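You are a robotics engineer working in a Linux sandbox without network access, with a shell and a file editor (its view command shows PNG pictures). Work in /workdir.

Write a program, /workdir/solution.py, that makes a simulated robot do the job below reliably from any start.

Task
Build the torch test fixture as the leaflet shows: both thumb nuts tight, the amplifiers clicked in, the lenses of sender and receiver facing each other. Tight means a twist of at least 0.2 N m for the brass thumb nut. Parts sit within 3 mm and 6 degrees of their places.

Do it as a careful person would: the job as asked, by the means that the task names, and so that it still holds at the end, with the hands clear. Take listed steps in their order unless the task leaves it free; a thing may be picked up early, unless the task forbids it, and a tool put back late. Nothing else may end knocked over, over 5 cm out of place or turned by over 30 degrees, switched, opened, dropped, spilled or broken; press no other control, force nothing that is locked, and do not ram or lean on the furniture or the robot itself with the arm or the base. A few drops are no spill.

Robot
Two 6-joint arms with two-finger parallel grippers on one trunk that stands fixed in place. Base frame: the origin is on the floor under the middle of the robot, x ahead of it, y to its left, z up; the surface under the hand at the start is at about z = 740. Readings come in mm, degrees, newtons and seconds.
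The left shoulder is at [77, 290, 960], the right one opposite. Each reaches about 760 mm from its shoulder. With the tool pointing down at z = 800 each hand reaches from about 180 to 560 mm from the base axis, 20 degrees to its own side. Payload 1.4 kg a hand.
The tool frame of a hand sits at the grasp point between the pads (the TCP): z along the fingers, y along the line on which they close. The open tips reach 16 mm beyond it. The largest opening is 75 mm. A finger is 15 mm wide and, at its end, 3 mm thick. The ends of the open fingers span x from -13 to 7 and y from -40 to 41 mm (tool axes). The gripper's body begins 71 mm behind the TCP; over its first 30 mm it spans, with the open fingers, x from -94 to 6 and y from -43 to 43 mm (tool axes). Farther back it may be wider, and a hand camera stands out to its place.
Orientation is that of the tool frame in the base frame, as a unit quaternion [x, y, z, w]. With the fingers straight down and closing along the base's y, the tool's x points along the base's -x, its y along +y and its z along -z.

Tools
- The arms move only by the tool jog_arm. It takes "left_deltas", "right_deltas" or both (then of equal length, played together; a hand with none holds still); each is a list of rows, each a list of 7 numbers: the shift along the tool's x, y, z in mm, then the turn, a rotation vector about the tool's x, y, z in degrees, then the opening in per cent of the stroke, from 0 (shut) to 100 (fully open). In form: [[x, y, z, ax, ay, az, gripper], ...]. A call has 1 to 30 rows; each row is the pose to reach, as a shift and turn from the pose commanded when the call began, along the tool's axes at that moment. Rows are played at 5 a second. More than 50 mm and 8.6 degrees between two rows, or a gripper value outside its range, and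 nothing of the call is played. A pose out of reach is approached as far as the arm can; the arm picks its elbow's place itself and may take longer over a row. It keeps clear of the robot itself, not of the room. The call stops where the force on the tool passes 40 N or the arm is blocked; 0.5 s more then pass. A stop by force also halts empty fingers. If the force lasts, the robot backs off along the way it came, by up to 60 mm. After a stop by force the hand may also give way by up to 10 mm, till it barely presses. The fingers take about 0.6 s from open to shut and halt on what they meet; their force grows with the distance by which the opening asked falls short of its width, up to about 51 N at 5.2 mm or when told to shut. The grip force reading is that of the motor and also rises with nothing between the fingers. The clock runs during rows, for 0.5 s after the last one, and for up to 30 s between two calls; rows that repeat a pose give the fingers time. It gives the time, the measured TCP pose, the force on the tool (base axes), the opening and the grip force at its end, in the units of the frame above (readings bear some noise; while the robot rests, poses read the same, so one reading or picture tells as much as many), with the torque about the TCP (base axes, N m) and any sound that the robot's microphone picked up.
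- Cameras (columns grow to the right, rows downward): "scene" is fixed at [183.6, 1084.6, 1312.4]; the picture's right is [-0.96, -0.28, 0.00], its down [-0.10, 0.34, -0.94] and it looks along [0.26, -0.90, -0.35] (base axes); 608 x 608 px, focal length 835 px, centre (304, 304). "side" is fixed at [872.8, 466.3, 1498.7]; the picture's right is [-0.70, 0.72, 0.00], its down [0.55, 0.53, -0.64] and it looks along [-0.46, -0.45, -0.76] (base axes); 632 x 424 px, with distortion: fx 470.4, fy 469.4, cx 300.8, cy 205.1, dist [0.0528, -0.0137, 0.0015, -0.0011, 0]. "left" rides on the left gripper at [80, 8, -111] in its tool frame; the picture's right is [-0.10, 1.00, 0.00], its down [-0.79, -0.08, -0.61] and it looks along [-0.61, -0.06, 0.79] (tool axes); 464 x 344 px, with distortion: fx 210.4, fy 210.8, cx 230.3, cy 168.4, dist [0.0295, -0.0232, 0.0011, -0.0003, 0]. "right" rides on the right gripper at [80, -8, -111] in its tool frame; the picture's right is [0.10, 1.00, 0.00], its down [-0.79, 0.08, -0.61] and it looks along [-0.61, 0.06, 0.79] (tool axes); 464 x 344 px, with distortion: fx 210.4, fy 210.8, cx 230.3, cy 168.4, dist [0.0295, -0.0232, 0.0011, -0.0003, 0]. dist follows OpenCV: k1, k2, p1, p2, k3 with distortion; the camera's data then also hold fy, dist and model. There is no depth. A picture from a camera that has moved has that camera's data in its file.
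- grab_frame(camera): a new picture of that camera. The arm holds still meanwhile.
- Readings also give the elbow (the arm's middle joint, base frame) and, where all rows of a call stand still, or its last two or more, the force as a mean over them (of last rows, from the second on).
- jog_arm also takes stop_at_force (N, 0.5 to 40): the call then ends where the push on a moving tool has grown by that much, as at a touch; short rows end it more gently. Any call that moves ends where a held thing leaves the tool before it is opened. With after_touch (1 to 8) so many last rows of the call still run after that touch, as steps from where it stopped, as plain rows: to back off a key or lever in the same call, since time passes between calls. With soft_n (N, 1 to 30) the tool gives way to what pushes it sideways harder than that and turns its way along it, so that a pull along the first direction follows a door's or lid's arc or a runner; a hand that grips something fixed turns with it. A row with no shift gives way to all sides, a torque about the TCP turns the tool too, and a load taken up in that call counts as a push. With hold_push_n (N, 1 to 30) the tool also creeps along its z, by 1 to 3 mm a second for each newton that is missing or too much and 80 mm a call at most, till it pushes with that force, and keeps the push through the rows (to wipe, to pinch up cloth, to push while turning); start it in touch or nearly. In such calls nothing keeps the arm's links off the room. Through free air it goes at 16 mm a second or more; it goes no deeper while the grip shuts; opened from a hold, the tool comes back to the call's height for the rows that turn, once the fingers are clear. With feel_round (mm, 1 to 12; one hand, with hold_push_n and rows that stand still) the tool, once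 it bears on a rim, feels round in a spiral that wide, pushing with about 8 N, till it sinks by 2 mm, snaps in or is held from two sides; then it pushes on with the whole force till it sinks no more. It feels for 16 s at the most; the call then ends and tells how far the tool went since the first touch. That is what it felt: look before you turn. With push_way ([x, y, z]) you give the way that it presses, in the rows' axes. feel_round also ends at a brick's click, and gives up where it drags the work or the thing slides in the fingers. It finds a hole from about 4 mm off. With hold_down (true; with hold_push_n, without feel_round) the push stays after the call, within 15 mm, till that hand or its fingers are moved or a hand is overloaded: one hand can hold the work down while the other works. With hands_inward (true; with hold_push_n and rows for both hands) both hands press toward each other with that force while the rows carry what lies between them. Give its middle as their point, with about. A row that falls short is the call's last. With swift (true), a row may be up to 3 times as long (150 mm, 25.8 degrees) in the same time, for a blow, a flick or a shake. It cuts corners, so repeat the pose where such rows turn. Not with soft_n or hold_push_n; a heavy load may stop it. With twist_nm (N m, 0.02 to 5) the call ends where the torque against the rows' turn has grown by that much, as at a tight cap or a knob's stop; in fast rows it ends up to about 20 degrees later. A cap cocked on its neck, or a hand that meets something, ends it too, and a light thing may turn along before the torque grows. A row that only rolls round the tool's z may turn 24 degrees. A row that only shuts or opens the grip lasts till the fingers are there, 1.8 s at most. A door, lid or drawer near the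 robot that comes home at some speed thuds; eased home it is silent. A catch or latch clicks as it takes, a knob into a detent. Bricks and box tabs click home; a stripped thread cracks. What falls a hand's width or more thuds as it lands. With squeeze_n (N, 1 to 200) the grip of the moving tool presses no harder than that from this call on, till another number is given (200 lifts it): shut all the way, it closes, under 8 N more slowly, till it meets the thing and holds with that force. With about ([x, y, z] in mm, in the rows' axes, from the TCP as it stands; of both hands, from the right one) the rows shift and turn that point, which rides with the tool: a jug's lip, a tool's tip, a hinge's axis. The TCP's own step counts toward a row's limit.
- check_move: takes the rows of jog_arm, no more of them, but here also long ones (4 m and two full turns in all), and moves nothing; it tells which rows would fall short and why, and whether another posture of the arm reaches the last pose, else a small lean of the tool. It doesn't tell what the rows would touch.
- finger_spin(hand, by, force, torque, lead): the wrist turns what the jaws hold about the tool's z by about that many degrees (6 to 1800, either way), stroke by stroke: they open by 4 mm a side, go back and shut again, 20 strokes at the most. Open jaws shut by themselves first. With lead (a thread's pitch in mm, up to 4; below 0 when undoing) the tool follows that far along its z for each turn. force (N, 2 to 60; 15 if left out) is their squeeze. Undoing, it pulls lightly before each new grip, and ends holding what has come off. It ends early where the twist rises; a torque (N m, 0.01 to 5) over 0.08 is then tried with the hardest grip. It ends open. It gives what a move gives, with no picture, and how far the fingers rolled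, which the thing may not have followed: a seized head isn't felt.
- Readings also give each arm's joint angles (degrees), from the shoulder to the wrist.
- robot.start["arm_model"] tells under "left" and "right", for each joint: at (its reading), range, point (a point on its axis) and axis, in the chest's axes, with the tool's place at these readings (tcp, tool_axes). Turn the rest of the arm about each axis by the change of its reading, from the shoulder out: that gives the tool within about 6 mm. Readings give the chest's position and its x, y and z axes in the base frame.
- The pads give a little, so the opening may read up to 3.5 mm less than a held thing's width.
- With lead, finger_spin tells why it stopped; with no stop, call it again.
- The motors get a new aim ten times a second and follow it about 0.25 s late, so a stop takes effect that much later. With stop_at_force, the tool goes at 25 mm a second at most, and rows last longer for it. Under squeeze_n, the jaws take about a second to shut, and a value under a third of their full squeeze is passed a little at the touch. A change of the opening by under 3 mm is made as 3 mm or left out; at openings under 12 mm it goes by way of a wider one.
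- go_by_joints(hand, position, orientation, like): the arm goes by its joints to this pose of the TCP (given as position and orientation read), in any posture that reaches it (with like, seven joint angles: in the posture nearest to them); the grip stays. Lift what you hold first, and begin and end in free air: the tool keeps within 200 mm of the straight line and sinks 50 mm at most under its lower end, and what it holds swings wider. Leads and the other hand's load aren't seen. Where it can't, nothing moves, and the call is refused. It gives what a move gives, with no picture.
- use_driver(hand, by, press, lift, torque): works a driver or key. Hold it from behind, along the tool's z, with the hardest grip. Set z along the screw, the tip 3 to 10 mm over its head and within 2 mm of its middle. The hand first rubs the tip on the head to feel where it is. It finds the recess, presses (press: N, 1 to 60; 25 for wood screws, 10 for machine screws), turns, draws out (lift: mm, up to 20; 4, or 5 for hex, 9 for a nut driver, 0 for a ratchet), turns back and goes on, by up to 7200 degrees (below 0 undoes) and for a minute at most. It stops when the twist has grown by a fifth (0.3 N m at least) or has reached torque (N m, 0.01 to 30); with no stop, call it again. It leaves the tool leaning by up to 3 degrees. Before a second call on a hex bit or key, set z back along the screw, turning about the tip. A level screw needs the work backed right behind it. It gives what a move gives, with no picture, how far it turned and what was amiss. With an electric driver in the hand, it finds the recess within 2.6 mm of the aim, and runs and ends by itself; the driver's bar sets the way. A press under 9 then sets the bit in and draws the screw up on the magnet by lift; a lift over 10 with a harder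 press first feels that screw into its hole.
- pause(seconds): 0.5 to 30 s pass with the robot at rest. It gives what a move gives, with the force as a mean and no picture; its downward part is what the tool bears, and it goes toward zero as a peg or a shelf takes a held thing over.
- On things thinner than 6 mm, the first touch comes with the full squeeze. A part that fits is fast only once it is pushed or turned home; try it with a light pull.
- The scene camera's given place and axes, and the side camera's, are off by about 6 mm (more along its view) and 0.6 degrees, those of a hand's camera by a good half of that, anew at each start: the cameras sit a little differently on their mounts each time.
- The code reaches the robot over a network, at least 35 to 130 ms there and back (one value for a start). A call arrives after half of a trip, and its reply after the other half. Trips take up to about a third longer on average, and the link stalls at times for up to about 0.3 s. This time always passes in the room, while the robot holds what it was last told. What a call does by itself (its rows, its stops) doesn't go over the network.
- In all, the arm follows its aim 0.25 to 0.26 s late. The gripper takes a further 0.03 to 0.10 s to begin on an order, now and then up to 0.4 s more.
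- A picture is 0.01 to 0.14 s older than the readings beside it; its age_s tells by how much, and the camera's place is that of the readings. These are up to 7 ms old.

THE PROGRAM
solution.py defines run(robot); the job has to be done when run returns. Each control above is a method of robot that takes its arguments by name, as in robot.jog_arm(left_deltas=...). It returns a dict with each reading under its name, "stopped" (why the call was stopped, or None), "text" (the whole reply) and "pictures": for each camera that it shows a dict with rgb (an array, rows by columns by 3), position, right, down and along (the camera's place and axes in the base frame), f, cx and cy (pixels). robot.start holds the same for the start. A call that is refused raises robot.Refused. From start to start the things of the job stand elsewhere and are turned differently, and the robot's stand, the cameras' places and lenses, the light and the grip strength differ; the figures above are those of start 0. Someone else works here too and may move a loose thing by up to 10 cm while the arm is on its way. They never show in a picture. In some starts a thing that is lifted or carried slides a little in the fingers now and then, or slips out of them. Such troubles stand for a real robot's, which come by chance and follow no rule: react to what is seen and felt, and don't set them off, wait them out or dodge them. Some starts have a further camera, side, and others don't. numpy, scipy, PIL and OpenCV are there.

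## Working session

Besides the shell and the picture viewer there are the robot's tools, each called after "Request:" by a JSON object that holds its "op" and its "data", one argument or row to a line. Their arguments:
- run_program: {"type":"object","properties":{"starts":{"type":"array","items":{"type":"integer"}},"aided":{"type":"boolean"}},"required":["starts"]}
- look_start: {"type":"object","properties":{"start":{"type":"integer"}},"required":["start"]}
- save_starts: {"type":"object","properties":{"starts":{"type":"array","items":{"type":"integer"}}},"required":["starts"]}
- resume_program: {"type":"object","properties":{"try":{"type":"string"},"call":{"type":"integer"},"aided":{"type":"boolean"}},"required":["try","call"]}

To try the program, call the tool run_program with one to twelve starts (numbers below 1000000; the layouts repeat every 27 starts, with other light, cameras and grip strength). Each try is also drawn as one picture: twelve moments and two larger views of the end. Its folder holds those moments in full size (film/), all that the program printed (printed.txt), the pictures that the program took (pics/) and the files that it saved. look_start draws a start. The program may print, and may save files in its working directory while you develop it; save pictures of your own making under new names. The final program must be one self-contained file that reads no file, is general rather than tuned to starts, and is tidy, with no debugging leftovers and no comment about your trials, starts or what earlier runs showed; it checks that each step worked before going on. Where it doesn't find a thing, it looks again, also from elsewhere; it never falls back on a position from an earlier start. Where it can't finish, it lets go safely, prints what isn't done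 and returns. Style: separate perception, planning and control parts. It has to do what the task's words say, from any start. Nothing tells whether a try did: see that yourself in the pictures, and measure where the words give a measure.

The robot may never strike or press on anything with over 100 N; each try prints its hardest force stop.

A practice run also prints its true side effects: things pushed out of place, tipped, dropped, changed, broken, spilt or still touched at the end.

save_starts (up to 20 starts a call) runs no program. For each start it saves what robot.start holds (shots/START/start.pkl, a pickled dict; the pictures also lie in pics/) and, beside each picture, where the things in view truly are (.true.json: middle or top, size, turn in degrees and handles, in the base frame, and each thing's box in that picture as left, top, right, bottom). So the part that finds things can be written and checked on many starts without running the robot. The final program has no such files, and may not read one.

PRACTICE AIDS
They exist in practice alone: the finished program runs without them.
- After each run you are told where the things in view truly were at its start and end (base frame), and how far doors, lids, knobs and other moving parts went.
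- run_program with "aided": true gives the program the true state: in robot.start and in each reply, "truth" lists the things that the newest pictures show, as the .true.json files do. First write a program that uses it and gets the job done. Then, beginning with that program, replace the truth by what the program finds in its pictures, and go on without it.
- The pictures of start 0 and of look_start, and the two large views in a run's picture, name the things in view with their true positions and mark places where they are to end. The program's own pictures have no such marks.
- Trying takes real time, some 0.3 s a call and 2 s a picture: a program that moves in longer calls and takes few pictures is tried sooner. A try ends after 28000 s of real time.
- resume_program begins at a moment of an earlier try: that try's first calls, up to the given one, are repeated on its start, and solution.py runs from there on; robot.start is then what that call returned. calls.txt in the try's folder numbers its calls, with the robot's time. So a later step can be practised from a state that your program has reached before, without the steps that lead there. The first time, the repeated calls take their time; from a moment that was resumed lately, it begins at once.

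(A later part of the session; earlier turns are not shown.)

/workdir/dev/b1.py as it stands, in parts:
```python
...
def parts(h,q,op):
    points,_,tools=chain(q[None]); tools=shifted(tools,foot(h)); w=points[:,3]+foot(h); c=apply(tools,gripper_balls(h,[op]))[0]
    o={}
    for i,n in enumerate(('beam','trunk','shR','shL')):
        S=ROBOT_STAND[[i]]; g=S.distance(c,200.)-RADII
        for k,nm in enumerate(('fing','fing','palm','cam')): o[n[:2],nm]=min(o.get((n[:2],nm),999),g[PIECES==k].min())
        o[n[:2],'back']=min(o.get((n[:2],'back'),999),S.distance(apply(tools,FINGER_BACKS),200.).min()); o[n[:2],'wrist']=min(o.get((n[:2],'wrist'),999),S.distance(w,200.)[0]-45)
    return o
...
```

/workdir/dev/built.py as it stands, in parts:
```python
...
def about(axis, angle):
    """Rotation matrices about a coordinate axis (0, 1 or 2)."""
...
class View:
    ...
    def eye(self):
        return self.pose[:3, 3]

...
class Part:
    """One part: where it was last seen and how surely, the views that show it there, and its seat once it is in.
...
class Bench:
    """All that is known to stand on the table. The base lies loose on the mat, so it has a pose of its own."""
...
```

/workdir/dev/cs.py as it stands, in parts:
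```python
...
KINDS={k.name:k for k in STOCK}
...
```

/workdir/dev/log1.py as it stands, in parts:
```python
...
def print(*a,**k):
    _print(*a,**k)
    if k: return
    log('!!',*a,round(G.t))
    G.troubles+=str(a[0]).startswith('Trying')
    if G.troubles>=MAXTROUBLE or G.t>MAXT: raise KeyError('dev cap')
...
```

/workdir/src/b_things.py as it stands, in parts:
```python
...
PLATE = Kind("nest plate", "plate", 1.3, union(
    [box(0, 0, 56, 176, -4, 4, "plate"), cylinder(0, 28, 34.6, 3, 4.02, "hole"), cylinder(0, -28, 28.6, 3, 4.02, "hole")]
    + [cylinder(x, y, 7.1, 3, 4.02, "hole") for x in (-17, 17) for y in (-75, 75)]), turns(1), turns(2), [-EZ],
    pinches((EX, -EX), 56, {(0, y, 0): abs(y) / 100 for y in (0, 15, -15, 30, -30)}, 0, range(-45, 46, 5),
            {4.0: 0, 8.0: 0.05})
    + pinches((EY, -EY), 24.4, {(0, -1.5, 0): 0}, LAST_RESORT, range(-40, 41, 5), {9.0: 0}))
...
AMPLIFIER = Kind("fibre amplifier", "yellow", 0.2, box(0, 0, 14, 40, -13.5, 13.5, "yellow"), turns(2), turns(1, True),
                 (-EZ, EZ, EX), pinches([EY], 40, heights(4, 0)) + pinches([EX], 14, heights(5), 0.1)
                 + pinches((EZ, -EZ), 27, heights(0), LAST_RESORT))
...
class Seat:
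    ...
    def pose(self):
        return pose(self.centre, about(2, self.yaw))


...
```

```bash
cd /workdir/dev; mv p1.py pstat.py; cat > p1.py <<'E'
from cs import *
def truth(l): return json.load(open(f'/workdir/shots/{l}/pics/000_scene.true.json'))['things']
def fake(l):
    T=truth(l); pl=[t for t in T if t['name']=='nest plate'][0]['centre']; F=np.array([pl[0]+150,pl[1],0.]); B=Bench(); B.parts=[]
    for t in T:
        k=KINDS[t['name']]; c=np.array(t['centre'])-F
        R=np.eye(3) if k is PLATE else about(2,t['yaw']-90*(k is AMPLIFIER or k in SENSORS))@about(1,t['tilt'])
        p=Part(k,pose(c,R)); p.lost=False; p.t=t; B.parts.append(p)
    return None,B
E
python3 - <<'E'
import p1
for l in range(27):
    T=p1.truth(l); print(l,len(T),end=' | ')
E
cat /workdir/src/g_plan.py
```

```text
0 16 | 1 16 | 2 16 | 3 16 | 4 16 | 5 16 | 6 16 | 7 16 | 8 16 | 9 16 | 10 16 | 11 16 | 12 16 | 13 16 | 14 16 | 15 16 | 16 16 | 17 16 | 18 16 | 19 16 | 20 16 | 21 16 | 22 16 | 23 16 | 24 16 | 25 16 | 26 16 | # ----------------------------------------------------------------------------
# Planning: grasps, regrasps and ways through the air
# ----------------------------------------------------------------------------
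FINGER_ROOM, TIP_TOUCH, HOVER, STAND_OFF = 12.0, 1.5, 30.0, 6.0
MOVE_COST, HARD_GRASP = 1.5, 1.6
TALLEST_LOOSE = 845.0
DETOURS = ((0, 0), (20, 0), (40, 0), (65, 0), (95, 0), (110, 60), (20, 90), (160, 40), (200, 110), (50, 180),
           (0, 260), (130, 260))  # how far a way rises, and how far it draws in toward the arm's foot
CORNERS = np.r_[[0, 5, 54, 59], len(FINGER) + np.array([0, 5, 54, 59]), 2 * len(FINGER) + np.array([0, 4, 5, 9, 18])]


def tilt_of(tools):
    return angle_between(tools[..., :3, 2], -EZ)


def way_out(tools):
    """The steepest direction in which open fingers slide off a part."""
    return unit(EZ - tools[..., :3, 1] * tools[..., 2:3, 1])


def stretch(q):
    """How nearly the elbow is straight, from 0 to 1; a stretched arm is hard to steer."""
    reach_left = UPPER_ARM * FOREARM / (UPPER_ARM + FOREARM) * (1 - np.cos(np.radians(q[..., 2] - ELBOW_BEND)))
    return np.exp(-reach_left / 13)


def posture_costs(arm, tools):
    """How awkward each tool pose is for an arm: inf where it is out of reach."""
    q = arm.calibration.rough_joints(tools)
    room = np.minimum(joint_room(q), joint_room(arm.calibration.rough_joints(shifted(tools, HOVER * EZ))) + 2)
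    cost = (0.5 * (tilt_of(tools) / 45) ** 2 + 0.6 * np.clip(1 - room / 16, 0, 1) ** 2 + 0.1 * (q[..., 5] / 100) ** 2
            + 1.3 * stretch(q) + arm.wariness(q))
    return np.where(room > 2.5, cost, np.inf)


@dataclass(eq=False)
class Spot:
    """A pose of a part, with the cost of holding it there by each hand, symmetry and grasp."""
    pose: np.ndarray
    costs: np.ndarray
    checked: bool = False


class GraspPlanner:
    """Finds the cheapest chain of grasps that takes a part to a seat, by way of rests on the mat if need be.

    If a hand holds the part, its grasp comes first among all, and is allowed a tighter fit."""

    def __init__(self, arms, bench, part, last_resorts=False, wider=0.0):
        self.arms, self.bench, self.kind = arms, bench, part.kind
        usable = (self.kind.penalties < LAST_RESORT) | last_resorts
        self.grasps, self.penalties = self.kind.grasps[usable], self.kind.penalties[usable]
        self.widths, self.allowances = self.kind.widths[usable], np.zeros(usable.sum())
        for arm in arms:
            if arm.held is part:
                self.grasps, self.penalties = np.r_[[inverse(arm.in_hand)], self.grasps], np.r_[0, self.penalties]
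                self.widths, self.allowances = np.r_[arm.opening - 3, self.widths], np.r_[2.0, self.allowances]
        self.openings, scene = np.minimum(self.widths + FINGER_ROOM + wider, 74), bench.shape(part)
        is_floor = np.isin(scene.material, (MATERIAL["table"], MATERIAL["mat"]))
        self.floor, self.things = scene[is_floor], scene[~is_floor]

    def tools(self, place):
        """The tool poses for each symmetry and grasp."""
        return place @ self.kind.symmetries[:, None] @ self.grasps

    def best_tool(self, spot, hand, grasp):
        return self.tools(spot.pose)[np.argmin(spot.costs[hand, :, grasp]), grasp]

    def spot(self, place, floor=TABLE_TOP):
        """Rates all grasps at a pose by reach, by their height over a level floor and by how the weight twists them."""
        tools = self.tools(place)
        costs = np.full((len(self.arms),) + tools.shape[:2], np.inf, np.float32)
        symmetry, grasp = np.nonzero(tools[..., 2, 2] < -0.42)
        balls = apply(tools[symmetry, grasp], gripper_balls("left", self.openings)[:, CORNERS][grasp])
        gaps = balls[..., 2] - RADII[CORNERS] - floor - np.where(FINGERS[CORNERS], -TIP_TOUCH, 3)
        clear = gaps.min(1, initial=50) + self.allowances[grasp] > 0
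        symmetry, grasp = symmetry[clear], grasp[clear]
        held = tools[symmetry, grasp]
        levers = np.sum(np.cross(place[:3, 3] - (held @ pose(PAD_CENTRE))[:, :3, 3], EZ) * held[:, :3, 1], 1)
        for cost, arm in zip(costs, self.arms):
            cost[symmetry, grasp] = (posture_costs(arm, held) + self.penalties[grasp] / 2
                                     + (levers * self.kind.weight / 70) ** 2)
        return Spot(place, costs)

    def check(self, spot):
        """Adds what the things round a spot cost to its grasps."""
        for cost, arm in zip(spot.costs, self.arms):
            symmetry, grasp = np.nonzero(np.isfinite(cost))
            tools, openings = self.tools(spot.pose)[symmetry, grasp], self.openings[grasp]
            floor = ball_gaps(arm.hand, tools, openings, self.floor) - np.where(FINGERS, -TIP_TOUCH, 4)
            things = ball_gaps(arm.hand, tools, openings, self.things, 16.0) - np.where(FINGERS, 0.5, 4)
            aslant = (np.abs(tools[:, 2, 1]) > 0.15) & (things.min(1, initial=50) > -2)
            leaving = shifted(tools[aslant], 20 * way_out(tools[aslant]))
            things[aslant] = np.minimum(things[aslant], ball_gaps(arm.hand, leaving, openings[aslant], self.things))
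            own = np.min([body_room(arm.hand, arm.calibration.rough_joints(shifted(tools, height * way_out(tools))),
                                    openings) for height in (0, 18, 36)], 0) - 1.5 * BODY_ROOM
            shut = ball_gaps(arm.hand, tools, self.widths[grasp], self.things, 3.0).min(1, initial=50) - 0.5
            floor, things = floor.min(1, initial=50), np.minimum(things.min(1, initial=50), own)
            tightness = 0.8 * np.exp(-np.maximum(floor, 0) / 1.5) + 1.2 * np.exp(-np.maximum(things, 0) / 3)
            fits = np.min([floor, things, shut], 0) + self.allowances[grasp] > 0
            cost[symmetry, grasp] += np.where(fits, tightness, np.inf)
        spot.checked = True

    def rests(self):
        """Spots on clear stretches of the mat, for each way up and each heading of the part; the plate has its cradles."""
        if self.kind is PLATE and self.things.distance(apply(PLATE_ON_CRADLES, PLATE.skin)).min() > -1:
            return [self.spot(place) for place in PLATE_ON_CRADLES @ turns(2)]
        points = np.mgrid[-170:51:20, -260:261:20, MAT_TOP + 12:MAT_TOP + 13].reshape(3, -1).T
        room, spots = self.things.distance(points, 90.0), []
        merit = np.where(room > np.linalg.norm(self.kind.skin[:, :2], axis=1).max() + 14, room, -np.inf)
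        between = np.mean([arm.calibration.stand[:3, 3] for arm in self.arms], 0) + 340 * EX
        merit = merit - 0.15 * np.linalg.norm((points - between)[:, :2], axis=1)
        for _ in range(4):
            point = points[np.argmax(merit)]
            if not np.isfinite(merit.max()):
                break
            merit[np.linalg.norm(points - point, axis=1) < 85] = -np.inf
            for rest in self.kind.rests:
                upright = abs(rest[2, 2]) > 0.9
                height = MAT_TOP - self.kind.shape.at(pose(rotation=rest)).lowest()
                for yaw in [0] if upright and self.kind.is_round else range(0, 360, 20):
                    place = pose((*point[:2], height), about(2, yaw) @ rest)
                    if self.things.distance(apply(place, self.kind.skin)).min() > 8:
                        spots.append(self.spot(place, MAT_TOP))
                        spots[-1].costs += 0.4 * (self.kind.is_round and not upright)
        return spots

    def chain(self, start, spots):
        """The cheapest way from a start on to spots[0], as (cost, [(hand, grasp, spot)])."""
        while True:
            costs = np.array([spot.costs.min(1).ravel() for spot in spots])
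            to_go, following = costs[0] + MOVE_COST, np.zeros(costs.shape[1], int)
            for _ in range(3):
                via = costs + (costs + to_go).min(1)[:, None] + MOVE_COST
                following, to_go = np.where(via.min(0) < to_go, via.argmin(0), following), np.minimum(to_go, via.min(0))
            here, moves = start.costs.min(1).ravel(), []
            total = np.min(here + to_go)
            if not np.isfinite(total):
                return total, []
            while not moves or moves[-1][2] is not spots[0]:
                held = np.argmin(here + to_go)
                moves.append((*divmod(held, len(self.grasps)), spots[following[held]]))
                here = costs[following[held]]
            unchecked = {spot for spot in [start] + [move[2] for move in moves] if not spot.checked}
            if not unchecked:
                return total, moves
            for spot in unchecked:
                self.check(spot)

    def route(self, start, seat):
        """The cost and the moves from a start to a seat, and the seat's spot."""
        goal = self.spot(self.bench.goal(seat))
        entries = self.tools(shifted(goal.pose, (seat.travel + STAND_OFF) * EZ))
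        for costs, arm in zip(goal.costs, self.arms):
            q = arm.calibration.rough_joints(entries)
            costs += np.where(joint_room(q) > 2.5, 2 * stretch(q), np.inf)
            costs += np.maximum(tilt_of(entries) - seat.steepest, 0) / 4
        cost, moves = self.chain(start, [goal])
        if cost > 2 * MOVE_COST + 1:
            cost, moves = self.chain(start, [goal] + self.rests())
        return cost, moves, goal


@dataclass
class Pick:
    """The first grasp of a part on the way to its seat, and the cost of the whole way.

    A grasp may be askew by an angle about the upright: the part then turns as the fingers close on it."""
    cost: float
    arm: object
    tool: np.ndarray
    width: float
    opening: float
    skew: float


def plan_pick(arms, bench, part, seat):
    """The best pick of a part for a seat; None if there is none. Rougher grasps are tried where all others are hard."""
    best = None
    for last_resorts, skew in ((False, 0), (True, 0), (True, 13), (True, -13), (True, 26), (True, -26)):
        planner = GraspPlanner(arms, bench, part, last_resorts, 0.4 * abs(skew))
        start = planner.spot(nudged(part.pose, np.r_[np.zeros(5), skew]))
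        planner.check(start)
        if not np.isfinite(start.costs.min()):
            continue
        cost, moves, _ = planner.route(start, seat)
        cost += abs(skew) / 20
        if moves and (best is None or cost < best.cost):
            hand, grasp, _ = moves[0]
            best = Pick(cost, arms[hand], planner.best_tool(start, hand, grasp), planner.widths[grasp],
                        planner.openings[grasp], skew)
        if best and start.costs.min() < HARD_GRASP:
            break
    return best


def grasp_cost(arms, bench, part, without=(), filled=()):
    """How hard the easiest grasp of a part would be without some other parts, or with some seats filled."""
    bench = copy.copy(bench)
    bench.parts = [other for other in bench.parts if other not in without]
    bench.obstacles = bench.obstacles + [seat.kind.shape.at(bench.goal(seat)) for seat in filled]
    planner = GraspPlanner(arms, bench, part, last_resorts=True)
    spot = planner.spot(part.pose)
    planner.check(spot)
    return np.min(spot.costs + (planner.penalties >= LAST_RESORT))


def plan_early_picks(arms, bench, seats):
    """The parts that are to be brought out first, since the growing fixture would hem them in."""
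    kinds = [seat.kind for seat in seats]
    return [part for part in bench.loose() if grasp_cost(arms, bench, part, filled=seats[:kinds.index(part.kind)])
            > max(HARD_GRASP, grasp_cost(arms, bench, part) + 0.6)]


def plan_clearing(arms, bench, part):
    """The first of the loose neighbours that are better moved before a part is taken up; None if there is none."""
    cost = grasp_cost(arms, bench, part)
    efforts = {other: grasp_cost(arms, bench, other) for other in bench.loose()
               if cost > HARD_GRASP and 0 < np.linalg.norm(other.position - part.position) < 130}
    for count in (1, 2, 3):
        groups = list(itertools.combinations(sorted(efforts, key=efforts.get), count))
        costs = [grasp_cost(arms, bench, part, group) + efforts[group[0]] + 0.3 * count for group in groups]
        if costs and min(costs) < cost:
            return groups[np.argmin(costs)][0]
    return None


def plan_place(arms, bench, arm, seat):
    """The pose to take a held part to next, and whether that is its seat; None if there is no way on."""
    for last_resorts in (False, True):
        planner = GraspPlanner(arms, bench, arm.held, last_resorts)
        start = Spot(None, np.full((len(arms), 1, len(planner.grasps)), np.inf), checked=True)
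        start.costs[arms.index(arm), 0, 0] = 0
        _, moves, goal = planner.route(start, seat)
        if moves:
            hand, grasp, spot = moves[0]
            return planner.best_tool(spot, hand, grasp) @ arm.in_hand, spot is goal
    return None


def plan_rest(bench, arm):
    """A pose on the mat in which the held part can be left; None if there is none."""
    planner = GraspPlanner([arm], bench, arm.held)
    for spot in sorted(planner.rests(), key=lambda spot: spot.costs[0, :, 0].min())[:20]:
        planner.check(spot)
        if np.isfinite(spot.costs[0, :, 0].min()):
            return planner.best_tool(spot, 0, 0) @ arm.in_hand
    return None


def plan_stroke(arms, bench, nut):
    """The arm, its first pose about the nut's middle, and the sweep of the longest easy stroke clockwise."""
    planner, best = GraspPlanner(arms, bench, nut), (0, None)
    spot = planner.spot(pose(nut.position))
    planner.check(spot)
    for arm, costs in zip(arms, spot.costs):
        for length in range(2, 14):
            stretches = np.mean([np.roll(costs, k, 0) for k in range(length + 1)], 0)
            first = np.unravel_index(np.argmin(stretches), stretches.shape)
            merit = np.log(length) + 3 - stretches[first]
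            if merit > best[0]:
                best = merit, (arm, shifted(planner.tools(spot.pose)[first], -nut.position), length * 360 / len(NUT.symmetries))
    return best[1]


def easing(steps):
    """Shares of a way, one a row, that speed up and slow down smoothly and take about so many rows at top speed."""
    count = int(steps) + 2
    speed = np.minimum(np.minimum(np.arange(count) + 0.5, count - np.arange(count) - 0.7), 1.5)
    return np.cumsum(speed) / speed.sum()


def eased(start, end, step):
    """Postures from start to end, one a row; step is the top speed in mm."""
    tools = tool_at(np.linspace(start, end, 5))
    twists = twist_between(tools[:-1], tools[1:])
    length = max(np.linalg.norm(twists[:, :3], axis=1).sum(), 5.5 * np.linalg.norm(twists[:, 3:], axis=1).sum())
    return start + np.outer(easing(length / step), end - start)


def way_room(arm, postures, scene, opening=None):
    """The least room between the scene and the gripper, with what it holds, at each posture."""
    tools = arm.calibration.tool(postures, 0)
    room = np.minimum(ball_gaps(arm.hand, tools, np.full(len(tools), opening or arm.opening), scene, 32.0).min(1),
                      1.5 * body_room(arm.hand, postures, opening or arm.opening))
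    if arm.held:
        room = np.minimum(room, scene.distance(apply(tools @ arm.in_hand, arm.held.kind.skin)).min(1))
    return room


def plan_hover(arm, tool, scene, opening=None, least=20):
    """The posture least far off a tool pose that gives the hand room, if it can be with the elbow as at that pose."""
    final, postures = arm.calibration.joints(tool, 0), []
    for height in range(least, least + 111, 8):
        target = shifted(tool, height * EZ + (0 if arm.held else min(height, 30) * (way_out(tool) - EZ)))
        q = arm.posture_for(target, free=LIGHT_JOINTS, weights=(1, 1, 1, 0.1, 0.1, 0.1), start=final)
        if np.linalg.norm(twist_between(arm.calibration.tool(q, 0), target)) > 3.5:
            q = arm.posture_for(target, start=final)
        postures.append((way_room(arm, q[None], scene, opening)[0] - 0.04 * height, q))
        if postures[-1][0] > 11:
            break
    return max(postures, key=lambda posture: posture[0])[1]


def plan_way(arm, goal, scene, opening=None):
    """Corner postures for a way to a goal posture that keeps clear of the scene; None if there is none.

    On a long way, an empty hand passes over all that may stand loose on the table."""
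    ends, best = np.array([arm.q, goal]), (-np.inf, None)
    opening, end_tools = max(opening or 0, arm.opening), tool_at(ends)
    end_room, levels = way_room(arm, ends, scene, opening) - 1, end_tools[:, 2, 3]
    is_long = np.linalg.norm(np.diff(end_tools[:, :2, 3], axis=0)) > 60 and not arm.held
    lowest = max(levels.min(), (TALLEST_LOOSE + 25 - arm.calibration.stand[2, 3]) if is_long else -np.inf)
    outward = end_tools[:, :3, 3] * (1, 1, 0)
    for rise, pull in DETOURS:
        pulls = np.clip(np.linalg.norm(outward, axis=1, keepdims=True) - 240, 0, pull)
        tools = shifted(end_tools, np.outer(np.maximum(lowest + rise - levels, 0), EZ) - pulls * unit(outward))
        corners = np.array([ends[0], *np.clip(joints_for(tools), JOINT_LOW, JOINT_HIGH), goal])
        postures = np.concatenate([eased(a, b, 9.0) for a, b in zip(corners, corners[1:])])
        away = np.linalg.norm((tool_at(postures)[:, None, :2, 3] - end_tools[:, :2, 3]), axis=2)
        wanted = np.minimum(28, (np.minimum(end_room, 14) + 0.5 * away).min(1))
        room = way_room(arm, postures, scene, opening)
        if np.min(room - wanted) > best[0] and room.min() > min(end_room.min() - 2, 6):
            best = np.min(room - wanted), corners[1:]
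        if best[0] > 0:
            break
    return best[1]


def plan_view(arm, point, distance, scene, keep_out, earlier=()):
    """The cost and posture of a clear look at a point, unlike the earlier directions of view; None if there is none."""
    bearing = point - arm.calibration.stand[:3, 3]
    yaw, tilt, farther = np.mgrid[-105:106:15, -40:51:10, 1:2.3:0.2].reshape(3, -1)
    rotations = about(2, np.degrees(np.arctan2(bearing[1], bearing[0])) + yaw) @ about(1, -tilt) @ DOWN
    mount = arm.calibration.camera_in_tool
    sights = rotations @ mount[:3, :3] @ unit((0, -0.38, 1))
    tools = pose(point - sights * distance * farther[:, None] - rotations @ mount[:3, 3], rotations)
    postures, eyes = arm.calibration.rough_joints(tools), apply(tools, mount[None, :3, 3])[:, 0]
    lines = point + (eyes - point)[:, None] * np.linspace(0.25, 1, 12)[:, None]
    good = np.flatnonzero((joint_room(postures) > 6) & (scene.distance(lines).min(1) > 8))
    good = good[way_room(arm, postures[good], keep_out) > 15] if len(good) else good
    if not len(good):
        return np.inf, None
    costs = 3 * (farther - 1) + ((angle_between(sights, -EZ) - 35) / 35) ** 2 + np.abs(postures - arm.q).max(1) / 300
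    costs += 2 * arm.wariness(postures)
    for sight in earlier:
        costs += 1.5 * np.exp(-(angle_between(sights, sight) / 30) ** 2)
    best = good[np.argmin(costs[good])]
    return costs[best], postures[best]
```

```bash
cd /workdir; cat src/i_workplace.py src/j_skills.py | head -c 29000
```

```text
# ----------------------------------------------------------------------------
# Control: getting about over the bench and looking for things
# ----------------------------------------------------------------------------
PARKED, OVERLOOK = np.array([15.0, -35, 100, 80, 0, 0]), np.array([-35.0, 5, 95, 75, 0, -10])
SURVEY = ((-40, 60), (-190, 60), (-190, 200), (-120, 330), (40, 330), (110, 200), (110, 60), (-60, 200))
UNSEEN = box(0, 0, 700, 1100, TABLE_TOP, TALLEST_LOOSE, "room")
LEAFLET_ZONE = box(270, 0, 300, 600, TABLE_TOP, 1000, "room")


class Workplace:
    """The bench, the arms and the eyes together. One arm works at a time, while the other is folded away."""

    def __init__(self, robot):
        self.bench, self.arms = Bench(), [Arm(robot, hand) for hand in HANDS]
        self.arms[0].partner, self.arms[1].partner = self.arms[::-1]
        self.eyes, self.keep_out = Eyes(robot, self.bench, self.arms), [UNSEEN, LEAFLET_ZONE]

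    def scene(self, arm):
        """All that an arm has to keep clear of."""
        folded = apply(arm.partner.calibration.stand, tool_at(self.parked(arm.partner))[:3, 3])
        return union([self.bench.shape(arm.held), cylinder(*folded[:2], 220, folded[2] - 30, 1400, "room")] + self.keep_out)

    @staticmethod
    def parked(arm):
        return PARKED * (HANDS[arm.hand], 1, 1, 1, 1, 1)

    def is_parked(self, arm):
        return np.abs(arm.q - self.parked(arm)).max() < 8

    def park(self, arm):
        if not self.is_parked(arm):
            self.travel(arm, self.parked(arm))

    def travel(self, arm, posture, opening=None):
        self.park(arm.partner)
        corners = plan_way(arm, posture, self.scene(arm), opening)
        if corners is None:
            arm.mishaps.append(posture)
            raise Trouble("there is no clear way")
        arm.glide(corners, 26 if arm.held else 34, opening)

    def withdraw(self, arm):
        """Lifts a hand clear of what is round it."""
        arm.glide([plan_hover(arm, arm.tool, self.scene(arm))], 10)

    def back_off(self):
        """Gets the hands clear, as far as can be, after a move that was cut short."""
        for arm in self.arms:
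            with contextlib.suppress(Stopped):
                if arm.aim is None and not self.is_parked(arm):
                    arm.take_aim(20)
                if not self.is_parked(arm):
                    self.withdraw(arm)

    def face(self, point, distance, earlier=(), arms=None):
        """Brings a hand's camera to a new view of a point, and returns that arm; None if no view can be had."""
        unseen = [UNSEEN] * any(part.lost and part.kind.radius > 30 for part in self.bench.parts)
        sights, plans = [unit(point - view.eye) for view in earlier if view.camera in HANDS], []
        for arm in arms or self.arms:
            cost, posture = plan_view(arm, point, distance, self.bench.shape(*self.bench.parts),
                                      union([self.scene(arm)] + unseen), sights)
            plans.append((cost + 0.7 * self.is_parked(arm), arm, posture))
        _, arm, posture = min(plans, key=lambda plan: plan[0])
        if posture is None:
            return None
        try:
            self.travel(arm, posture, FULL_OPENING)
        except Trouble:
            self.back_off()
            return None
        return arm

    def views_of(self, point, distance, count):
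        """Views of a point from several sides, and those from the cameras of the room."""
        views = []
        for _ in range(count):
            arm = self.face(point, distance, views)
            views += [self.eyes.look(arm.hand)] if arm else []
        return views + [self.eyes.look(camera) for camera in self.eyes.fixed]

    def survey(self, arm, take, earlier=()):
        """Views of an arm's half of the bench."""
        views = []
        for x, y in SURVEY:
            point = np.array([x, y * HANDS[arm.hand], MAT_TOP + 15])
            if self.face(point, 255, views[-2:] + sharpest(earlier, point, 2), [arm]):
                views.append(take(arm.hand))
        return views

    def find_fixture(self):
        """The fixture's pose in the base frame, as the cameras of the room show it, or else those of the hands."""
        for camera in self.eyes.room_cameras + list(HANDS):
            arm = self.eyes.arms.get(camera)
            if arm:
                arm.glide([OVERLOOK * (HANDS[camera], 1, 1, 1, 1, 1)])
            fixture = self.eyes.find_fixture(camera)
            if arm:
                arm.glide([self.parked(arm)])
            if fixture is not None:
                return fixture
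        raise Trouble("the fixture's base is not in sight")

    def set_up(self):
        """Finds the fixture, learns the errors of arms and cameras, and takes stock of all on the bench."""
        for arm in self.arms:
            arm.glide([self.parked(arm)], 40, FULL_OPENING)
        fixture = self.find_fixture()
        for arm in self.arms:
            arm.calibration.first_stand = inverse(fixture) @ pose(foot(arm.hand))
        self.bench.obstacles.append(ROBOT_STAND.at(inverse(fixture)))
        views = self.eyes.calibrate_room_cameras(fixture)
        for arm in self.arms:
            own = self.survey(arm, self.eyes.grab)
            if not self.eyes.calibrate(arm, own):
                own += self.survey(arm, self.eyes.grab, own)
                if not self.eyes.calibrate(arm, own):
                    raise Trouble(f"the {arm.hand} hand's camera does not make out the fixture")
            views += own
        self.bench.obstacles.append(find_leaflet(views))
        self.keep_out = []
        self.eyes.take_stock(views)
        for part in self.bench.parts:
            if part.lost or part.belief < SURE_BELIEF and not self.confirm(part):
                self.find(part, views)

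    def study(self, part, count):
        """Takes close views of a part from new sides, until it is sure how it lies; False if it is not there."""
        views, sighting = [], None
        for _ in range(count):
            arm = self.face(part.position, 150, views + sharpest(part.views, part.position, 1))
            views += [self.eyes.look(arm.hand)] if arm else []
            sighting = self.eyes.sight(part, views)
            if sighting and sighting.belief > SURE_BELIEF and sighting.lead > CLEAR_LEAD:
                break
        if sighting and sighting.belief > LEAST_BELIEF:
            part.accept(sighting)
        return bool(sighting) and sighting.belief > LEAST_BELIEF

    def confirm(self, part):
        """Whether a closer look bears out a doubtful sighting."""
        if not self.study(part, 3) or part.belief < part.bar:
            part.lose()
        return not part.lost

    def searches(self, part, views):
        """Sets of views, each with the area to search in: those at hand or round a part's last place, then new ones."""
        if views:
            yield views, BENCH_AREA
        elif part.pose is not None:
            middle = np.r_[part.position[:2], MAT_TOP]
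            yield self.views_of(middle, 260, 3), middle[:2] + np.array([[-135], [135]])
        views = [view for arm in self.arms for view in self.survey(arm, self.eyes.look, views)]
        self.park(self.arms[1])
        yield views + [self.eyes.look(camera) for camera in self.eyes.fixed], BENCH_AREA + [[-30], [30]]

    def find(self, part, views=()):
        """Looks for a lost part; where it shows nowhere well, the best faint sighting has to do. False if there is none."""
        faint = []
        for views, area in self.searches(part, views):
            for sighting in Finder(views, self.bench.shape(), part.kind).search(area)[:3]:
                if sighting.belief > LEAST_BELIEF - 0.1:
                    part.accept(sighting)
                    if self.study(part, 3):
                        if part.belief > FAIR_BELIEF:
                            return True
                        faint.append((part.belief, part.pose))
                    part.lose()
        if faint:
            (part.belief, part.pose), part.bar, part.lost = max(faint, key=lambda seen: seen[0]), LEAST_BELIEF, False
        return bool(faint)
# ----------------------------------------------------------------------------
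# Control: picking, placing, fitting and fastening
# ----------------------------------------------------------------------------
PECKS = ([(0.0, 0.0)] * 2 + [1.7 * about(2, angle)[:2, 0] for angle in (0, 180, 90, 270)]
         + [3.0 * about(2, angle)[:2, 0] for angle in (45, 225, 135, 315)])
SEAT_PLAY = 0.7
THREAD_LENGTH, THREAD_PITCH, NUT_TWIST = 6.0, 1.0, 0.27
RUNNING_SQUEEZE, SEATING_SQUEEZE = 22, 40


def is_near(kind, a, b, shift, angle):
    offset, turned = kind.offset(a, b)
    return np.linalg.norm(offset) < shift and turned < angle


def pinched(tool, planned, place):
    """How a part sits in the hand once the pads have centred and squared it; planned is the tool pose aimed at."""
    aimed, in_hand = inverse(tool) @ planned @ pose(PAD_CENTRE), inverse(tool) @ place
    return pose(aimed[:3, 3] * (1, 0, 1), swing(aimed[:3, 1], EY)) @ pose(-aimed[:3, 3]) @ in_hand


class Hands:
    """The things that a hand does to a part. Each checks its outcome and raises Trouble if that is amiss."""

    def __init__(self, workplace):
        self.place, self.bench, self.eyes, self.arms = workplace, workplace.bench, workplace.eyes, workplace.arms

    def hover_over(self, part, seat):
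        """Brings a hand over a part, ready for the grasp that suits the part as it is seen from there."""
        confirmed = False
        for _ in range(4):
            if part.lead < CLEAR_LEAD:
                self.place.study(part, 3)
            pick, planned = plan_pick(self.arms, self.bench, part, seat), part.pose
            if pick is None:
                raise Trouble(f"no hand can get hold of the {part.kind.name}")
            arm, opening = pick.arm, pick.opening
            self.place.travel(arm, plan_hover(arm, pick.tool, self.place.scene(arm), opening), opening)
            views = self.eyes.look_round(arm)
            sighting = self.eyes.sight(part, [views[0].taken_as_exact()] + views[1:])
            if sighting and sighting.belief > part.bar and not self.bench.hides(part, views[0].eye):
                part.accept(sighting)
                part.lead = max(part.lead, CLEAR_LEAD * (len(part.views) > 5))
            elif not confirmed:
                confirmed = self.place.confirm(part)
                if not confirmed:
                    raise Trouble(f"the {part.kind.name} is not where it was")
                continue
            if is_near(part.kind, planned, part.pose, 5, 9):
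                tools = part.pose @ part.kind.symmetries @ inverse(planned) @ pick.tool
                return replace(pick, tool=min(tools, key=lambda t: np.linalg.norm(twist_between(t, pick.tool))))
        raise Trouble(f"the {part.kind.name} looks different each time")

    @staticmethod
    def close_in(arm, tool):
        """Takes the open fingers from above a tool pose down to it."""
        out = way_out(tool)
        height = (arm.tool[2, 3] - tool[2, 3]) / out[2]
        if height > 36:
            arm.reach(shifted(tool, 28 * out), PAD_CENTRE, 12)
        arm.trim(shifted(tool, (arm.tool[2, 3] - tool[2, 3]) / out[2] * out), PAD_CENTRE, tolerance=2.0, tries=2)
        for _ in range(3):
            arm.reach(tool, PAD_CENTRE)
            error = arm.error(tool, PAD_CENTRE)[:3] @ tool[:3, :3]
            if np.all(np.abs(error) < (2.0, 3.0, 1.8)):
                break
        arm.relax()
        if np.any(np.abs(error) > (5, 6.5, 5)):
            arm.mishaps.append(arm.posture_for(tool))
            raise Trouble("the fingers do not get down to the part")

    def pick(self, part, seat):
        """Takes up a part, and returns the arm that holds it."""
        pick = self.hover_over(part, seat)
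        arm = pick.arm
        self.close_in(arm, pick.tool)
        tool = arm.tool
        arm.set_grip(0)
        part.views, part.seat, part.fastened = [], None, False
        if not pick.width - 4 < arm.opening < pick.width + 2.5:
            part.lead = 0
            arm.mishaps.append(arm.q)
            raise Trouble(f"the fingers did not close on the {part.kind.name} as they should")
        squared = nudged(part.pose, np.r_[np.zeros(5), pick.skew])
        arm.held, arm.in_hand, arm.load = part, pinched(tool, pick.tool, squared), part.kind.weight
        self.place.withdraw(arm)
        self.check_hold(arm, [self.eyes.look(arm.hand)])
        return arm

    def check_hold(self, arm, views):
        if arm.opening < 5:
            raise Trouble(f"the {arm.held.kind.name} has slipped out of the hand")
        in_hand = self.eyes.sight_held(arm, views)
        if in_hand is not None:
            arm.in_hand, arm.held.pose = in_hand, arm.tool @ in_hand

    def carry(self, arm, home, height):
        """Takes the held part to above a pose and looks; False if it has shifted so far that it needs a new plan."""
        in_hand, base = arm.in_hand, self.bench.base
        tool = shifted(home, height * EZ) @ inverse(in_hand)
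        self.place.travel(arm, plan_hover(arm, tool, self.place.scene(arm), least=12))
        self.check_hold(arm, self.eyes.look_round(arm))
        return is_near(arm.held.kind, in_hand, arm.in_hand, 4, 6) and is_near(PLATE, base, self.bench.base, 4, 2)

    def deliver(self, arm, seat):
        """Takes the held part to its seat, or to a rest on the mat from which it can be taken up better."""
        for _ in range(4):
            plan, goal = plan_place(self.arms, self.bench, arm, seat), self.bench.goal(seat)
            if plan is None:
                break
            home, is_seat = plan
            if self.carry(arm, home, seat.travel if is_seat else 0):
                return self.fit(arm, seat, inverse(goal) @ home) if is_seat else self.set_down(arm, home)
        self.put_aside(arm)

    def put_aside(self, arm):
        home = plan_rest(self.bench, arm)
        if home is None:
            raise Trouble(f"there is no room to put the {arm.held.kind.name} down")
        self.carry(arm, home, 0)
        self.set_down(arm, home)

    def set_down(self, arm, home):
        part, point = arm.held, arm.in_hand[:3, 3]
        tool = home @ inverse(arm.in_hand)
        self.stand_off(arm, tool, point)
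        for _ in range(3):
            arm.rise(arm.error(tool, point)[2] - 1.5, point, 2)
            if arm.error(tool, point)[2] > -0.8:
                break
        self.release(arm, pose(np.r_[part.position[:2], home[2, 3]], home[:3, :3]))
        sighting = self.eyes.sight(part, self.eyes.look_round(arm))
        if sighting and sighting.belief > FAIR_BELIEF:
            part.accept(sighting)
        elif not self.place.confirm(part):
            raise Trouble(f"the {part.kind.name} did not stay where it was put down")

    def release(self, arm, place):
        """Opens the fingers as far as there is room, leaving the part at a pose, and withdraws."""
        part, openings = arm.held, np.minimum(arm.opening + np.array([14.0, 11, 8.5, 6.5]), FULL_OPENING)
        gaps = ball_gaps(arm.hand, np.array([arm.tool] * 4), openings, self.bench.shape(part))[:, FINGERS].min(1)
        arm.let_go(openings[np.argmax(gaps > min(gaps.max() - 0.5, 1.5))])
        part.pose = place
        self.place.withdraw(arm)

    def fit(self, arm, seat, symmetry):
        """Works the held part into its seat, lets go, and checks that it sits there."""
        part = arm.held
        for count, offset in enumerate(PECKS):
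            if count and count % 2 == 0:
                self.place.withdraw(arm)
                views = self.eyes.look_round(arm)
                self.check_hold(arm, views)
                if not self.is_host_in_place(seat, views):
                    break
            home = self.bench.goal(seat) @ symmetry
            mouth = apply(arm.in_hand @ inverse(home), home[:3, 3] + part.kind.bottom * EZ)
            entry = shifted(home @ inverse(arm.in_hand), (*offset, seat.travel))
            if self.peck(arm, seat, entry, mouth) and self.sink(arm, seat, entry, mouth):
                self.release(arm, shifted(home, THREAD_LENGTH * (part.kind is NUT) * EZ))
                return self.check_seat(part, seat, self.eyes.look_round(arm))
            arm.relax()
            arm.glide(arm.line((arm.error(entry, mouth)[2] + 5) * EZ, mouth, 99)[-1:], 6)
        part.lead = 0
        arm.mishaps.append(arm.q)
        self.place.withdraw(arm)
        self.put_aside(arm)
        raise Trouble(f"the {part.kind.name} does not go in")

    def is_host_in_place(self, seat, views):
        host = self.bench.occupant(seat.host)
        if host is None or host.kind is PLATE:
            return True
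        sighting = self.eyes.sight(host, views)
        return bool(sighting) and sighting.belief > LEAST_BELIEF - 0.2 and is_near(host.kind, host.pose, sighting.fit.pose, 6, 8)

    @staticmethod
    def stand_off(arm, tool, point):
        """Brings the hand to where the shoulder alone can lower it to a tool pose; returns the slope of that way."""
        slope = arm.calibration.jacobian(arm.q, apply(tool, point))[:3, 1]
        slope /= slope[2]
        above = shifted(tool, (STAND_OFF + tilt_of(tool) / 9 + arm.load) * slope)
        for _ in range(3):
            arm.reach(above, point, 6)
            error = arm.error(above, point)
            if abs(error[2]) < 2.2 and np.linalg.norm(error[:2]) < 5:
                break
        return slope

    def peck(self, arm, seat, entry, mouth):
        """Sets a part's mouth on its seat's and rubs it round there; whether it has sunk in."""
        slope = self.stand_off(arm, entry, mouth)
        arm.trim(shifted(entry, -arm.error(entry, mouth)[2] * slope), mouth, span=75 * (arm.held.kind is PLATE))
        error = arm.error(entry, mouth)
        if np.linalg.norm((error[:3] - error[2] * slope)) > 2.5:
            return False
        arm.rise(error[2] - 2, mouth, 2)
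        for force in (2.5, 4.5):
            arm.work_down(np.tile(arm.q, (12, 1)), force, mouth, np.linspace(1.5, 3.5, 12))
            error = arm.error(entry, mouth)
            if not 0.7 < error[2] <= 2.2:
                break
        return error[2] > 2.2 and np.linalg.norm(error[:2]) < seat.stray

    @staticmethod
    def sink(arm, seat, entry, mouth):
        """Eases a part that has entered its seat down to the bottom; whether it has got far enough to be let go."""
        travel = seat.travel - THREAD_LENGTH * (seat.kind is NUT)
        for force in (3, 4, 6, 8):
            depth = arm.error(entry, mouth)[2]
            way = arm.line(-max(travel - depth, 0.5) * EZ, mouth, 2.5)
            arm.work_down(np.r_[way, np.tile(way[-1], (5, 1))], force, mouth, 1.8)
            gained, depth = arm.error(entry, mouth)[2] - depth, arm.error(entry, mouth)[2]
            if depth > travel - 1.5 or gained < 0.5 and force > 3:
                break
        if depth < min(travel - 2.5, max(0.5 * travel, 6)) or np.linalg.norm(arm.error(entry, mouth)[:2]) > seat.stray:
            return False
        return Hands.click_in(arm, mouth) if seat.kind is AMPLIFIER else True

    @staticmethod
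    def click_in(arm, mouth):
        """Lets an amplifier find its feet in its slot, grips it anew and presses until it is heard to click."""
        arm.relax()
        arm.heard = ""
        arm.set_grip(arm.opening + 8)
        arm.set_grip(0)
        for force in (9, 13, 17, 21, 25):
            arm.work_down(np.tile(arm.q, (6, 1)), force, mouth, 1.0)
            arm.held.fastened = "snap" in arm.heard or "click" in arm.heard
            if arm.held.fastened:
                break
        return arm.held.fastened

    def check_seat(self, part, seat, views):
        """Gives a part its seat if it is seen there, from a second side if need be."""
        def is_seated():
            shift, angle = part.kind.offset(self.bench.goal(seat), part.pose)
            height = THREAD_LENGTH * (part.kind is NUT and not part.fastened)
            return np.linalg.norm(shift[:2]) < 3.5 and -3.5 < shift[2] < height + 2.8 and angle < 5.5

        part.seat, part.views, expected = seat, [], part.pose
        sighting = self.eyes.sight(part, views)
        if sighting and sighting.belief > LEAST_BELIEF:
            part.accept(sighting)
        if not (sighting and sighting.belief > LEAST_BELIEF and is_seated()):
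            part.pose = expected
            if not self.place.study(part, 3):
                part.lose()
            if part.lost or not is_seated():
                part.seat, part.fastened = None, False
                raise Trouble(f"the {part.kind.name} does not sit in its place")
        goal = self.bench.goal(seat)[:3, 3]
        play = np.clip(0.6 * (part.position - goal)[:2], -SEAT_PLAY, SEAT_PLAY)
        part.pose, part.views = pose(np.r_[goal[:2] + play, expected[2, 3]], expected[:3, :3]), []

    def tighten(self, nut):
        """Runs a nut down its stud in strokes, until it twice in a row resists with the twist asked for."""
        seat, turned, stalled = nut.seat, 0.0, False
        while not nut.fastened:
            if turned > 360 * (THREAD_LENGTH / THREAD_PITCH + 4):
                raise Trouble("the thumb nut does not come tight")
            stroke, position = plan_stroke(self.arms, self.bench, nut), nut.position
            if stroke is None:
                raise Trouble("no hand can turn the thumb nut")
            arm, grasp, sweep = stroke
            opening, angle = NUT.widths[0] + FINGER_ROOM, 0.0
            self.place.travel(arm, plan_hover(arm, shifted(grasp, position), self.place.scene(arm), opening), opening)
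            self.eyes.look_round(arm)
            self.close_in(arm, shifted(grasp, nut.position))
            for count in range(int(np.ceil(1250 / sweep))):
                if count:
                    self.swing_back(arm, shifted(grasp, nut.position), nut.position, angle)
                angle, stalls = self.stroke(arm, nut, sweep, stalled)
                nut.fastened, turned, stalled = stalled and stalls, turned + angle, stalls
                if nut.fastened:
                    break
            self.place.withdraw(arm)
            self.check_seat(nut, seat, self.eyes.look_round(arm))

    def stroke(self, arm, nut, sweep, is_last):
        """Grips a nut and turns it, a last time slowly and with all grip; the angle, and whether the nut stopped it."""
        opening, thread_left = arm.grip, nut.position[2] - self.bench.goal(nut.seat)[2, 3]
        is_running = not is_last and thread_left > THREAD_PITCH * (0.6 + sweep / 360)
        sweep, pace = (min(sweep, 50), 3) if is_last else (sweep, 7)
        arm.set_grip(0, FULL_SQUEEZE if is_last else RUNNING_SQUEEZE if is_running else SEATING_SQUEEZE)
        if not NUT.widths[0] - 4 < arm.opening < NUT.widths[0] + 2.5:
            raise Trouble("the fingers did not close on the thumb nut as they should")
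        start, stalls = arm.tool, False
        try:
            arm.follow(arm.circle(start, nut.position, -sweep * easing(sweep / pace)),
                       extra=arm.bearing(arm.q, 0.8, PAD_CENTRE), **({} if is_running else {"twist_nm": NUT_TWIST}))
        except Stopped as stop:
            stalls = not is_running and ("torque" in str(stop) or "left the tool" in str(stop))
            if not stalls:
                raise
        angle = (30 - twist_between(start, arm.tool)[5]) % 360 - 30
        nut.pose = shifted(nut.pose, -min(THREAD_PITCH * angle / 360, thread_left) * EZ)
        arm.let_go(opening)
        return angle, stalls

    @staticmethod
    def swing_back(arm, tool, centre, angle):
        """Takes the open fingers back round a nut, by an angle, to the tool pose at which a stroke begins."""
        arm.follow(arm.circle(tool, centre, angle * (easing(abs(angle) / 7.5) - 1)))
        for _ in range(2):
            if np.any(np.abs(arm.error(tool, PAD_CENTRE)[:3] @ tool[:3, :3]) > (2.5, 3.0, 2.5)):
                arm.reach(tool, PAD_CENTRE)
```

```bash
cd /workdir; cat src/k_job.py; tail -n 30 src/j_skills.py
```

```text
# ----------------------------------------------------------------------------
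# The job: the leaflet's steps in their order
# ----------------------------------------------------------------------------
ATTEMPTS = 12


class Job:
    def __init__(self, robot):
        self.place, self.seats = Workplace(robot), leaflet_steps()
        self.bench, self.arms, self.hands = self.place.bench, self.place.arms, Hands(self.place)
        self.early_picks = []

    def is_done(self, seat):
        part = self.bench.occupant(seat)
        return bool(part) and (part.fastened or seat.kind not in (NUT, AMPLIFIER))

    def choose(self, seat):
        """The loose part that is easiest to get to a seat."""
        def cost(part):
            pick = plan_pick(self.arms, self.bench, part, seat)
            in_the_way = np.linalg.norm((part.position - self.bench.goal(seat)[:3, 3])[:2]) < 25
            return (pick.cost if pick else 50) - 100 * in_the_way

        loose = [part for part in self.bench.parts if part.kind is seat.kind and not part.seat]
        found = [part for part in loose if not part.lost or self.place.find(part)]
        if not found:
            raise Trouble(f"the {seat.kind.name} is nowhere to be seen")
        return found[0] if len(found) == 1 else min(found, key=cost)

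    def move_aside(self, part):
        seat = next(seat for seat in self.seats if seat.kind is part.kind and not self.bench.occupant(seat))
        self.hands.put_aside(self.hands.pick(part, seat))

    def work_on(self, seat):
        """Does the next thing that a seat needs."""
        arm = next((arm for arm in self.arms if arm.held), None)
        if arm:
            return self.hands.deliver(arm, seat) if arm.held.kind is seat.kind else self.hands.put_aside(arm)
        if self.early_picks:
            return self.move_aside(self.early_picks.pop())
        if self.bench.occupant(seat):
            return self.hands.tighten(self.bench.occupant(seat))
        part = self.choose(seat)
        neighbour = plan_clearing(self.arms, self.bench, part)
        return self.move_aside(neighbour) if neighbour else self.hands.deliver(self.hands.pick(part, seat), seat)

    def recover(self):
        """Gets the hands clear after trouble, and notes a part that has left the hand."""
        for arm in self.arms:
            part = arm.held
            if part and arm.opening < 5:
                part.lose()
            if arm.grip == 0 and (not part or part.lost):
                arm.let_go(min(max(arm.opening + FINGER_ROOM, 30), FULL_OPENING))
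        self.place.back_off()

    def check_host(self, seat):
        """Makes sure that the post or holder which is to carry a part still stands in its place."""
        host = self.bench.occupant(seat.host)
        if host and host.kind is not PLATE and not any(arm.held for arm in self.arms):
            self.hands.check_seat(host, seat.host, [])

    def inspect(self):
        """Looks over the parts on top of the finished fixture; one that has left its place reopens its step."""
        hosts = [seat.host for seat in self.seats]
        views = [view for middle in ((0, 50, 800), (0, -100, 815))
                 for view in self.place.views_of(apply(self.bench.base, middle), 200, 1)]
        for seat in self.seats:
            if seat not in hosts and seat.kind not in (BUFFER, NUT):
                self.hands.check_seat(self.bench.occupant(seat), seat, views)

    def build(self):
        attempts, troubled = collections.Counter(), False
        self.early_picks = plan_early_picks(self.arms, self.bench, self.seats)
        while True:
            seat = next((seat for seat in self.seats if not self.is_done(seat)), None)
            attempts[seat] += 1
            if attempts[seat] > ATTEMPTS:
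                raise Trouble(f"the {seat.kind.name} could not be fitted" if seat else "the last look does not succeed")
            try:
                if troubled:
                    self.recover()
                if seat is None:
                    return self.inspect()
                if troubled:
                    self.check_host(seat)
                troubled = False
                self.work_on(seat)
            except Trouble as trouble:
                print("Trying again:", trouble)
                troubled = True

    def finish(self):
        """Leaves nothing in the hands and the hands clear."""
        self.recover()
        for arm in self.arms:
            if arm.held:
                self.hands.put_aside(arm)
        for arm in sorted(self.arms, key=self.place.is_parked):
            self.place.park(arm)


def run(robot):
    job = Job(robot)
    try:
        job.place.set_up()
        job.build()
    except Trouble as trouble:
        print("Stopping:", trouble)
    try:
        job.finish()
    except Trouble as trouble:
        print("Could not clear away:", trouble)
    missing = [seat.kind.name for seat in job.seats if not job.is_done(seat)]
    print("Not done: " + ", ".join(missing) if missing else "The fixture is built.")
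            self.check_seat(nut, seat, self.eyes.look_round(arm))

    def stroke(self, arm, nut, sweep, is_last):
        """Grips a nut and turns it, a last time slowly and with all grip; the angle, and whether the nut stopped it."""
        opening, thread_left = arm.grip, nut.position[2] - self.bench.goal(nut.seat)[2, 3]
        is_running = not is_last and thread_left > THREAD_PITCH * (0.6 + sweep / 360)
        sweep, pace = (min(sweep, 50), 3) if is_last else (sweep, 7)
        arm.set_grip(0, FULL_SQUEEZE if is_last else RUNNING_SQUEEZE if is_running else SEATING_SQUEEZE)
        if not NUT.widths[0] - 4 < arm.opening < NUT.widths[0] + 2.5:
            raise Trouble("the fingers did not close on the thumb nut as they should")
        start, stalls = arm.tool, False
        try:
            arm.follow(arm.circle(start, nut.position, -sweep * easing(sweep / pace)),
                       extra=arm.bearing(arm.q, 0.8, PAD_CENTRE), **({} if is_running else {"twist_nm": NUT_TWIST}))
        except Stopped as stop:
            stalls = not is_running and ("torque" in str(stop) or "left the tool" in str(stop))
            if not stalls:
                raise
        angle = (30 - twist_between(start, arm.tool)[5]) % 360 - 30
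        nut.pose = shifted(nut.pose, -min(THREAD_PITCH * angle / 360, thread_left) * EZ)
        arm.let_go(opening)
        return angle, stalls

    @staticmethod
    def swing_back(arm, tool, centre, angle):
        """Takes the open fingers back round a nut, by an angle, to the tool pose at which a stroke begins."""
        arm.follow(arm.circle(tool, centre, angle * (easing(abs(angle) / 7.5) - 1)))
        for _ in range(2):
            if np.any(np.abs(arm.error(tool, PAD_CENTRE)[:3] @ tool[:3, :3]) > (2.5, 3.0, 2.5)):
                arm.reach(tool, PAD_CENTRE)
```

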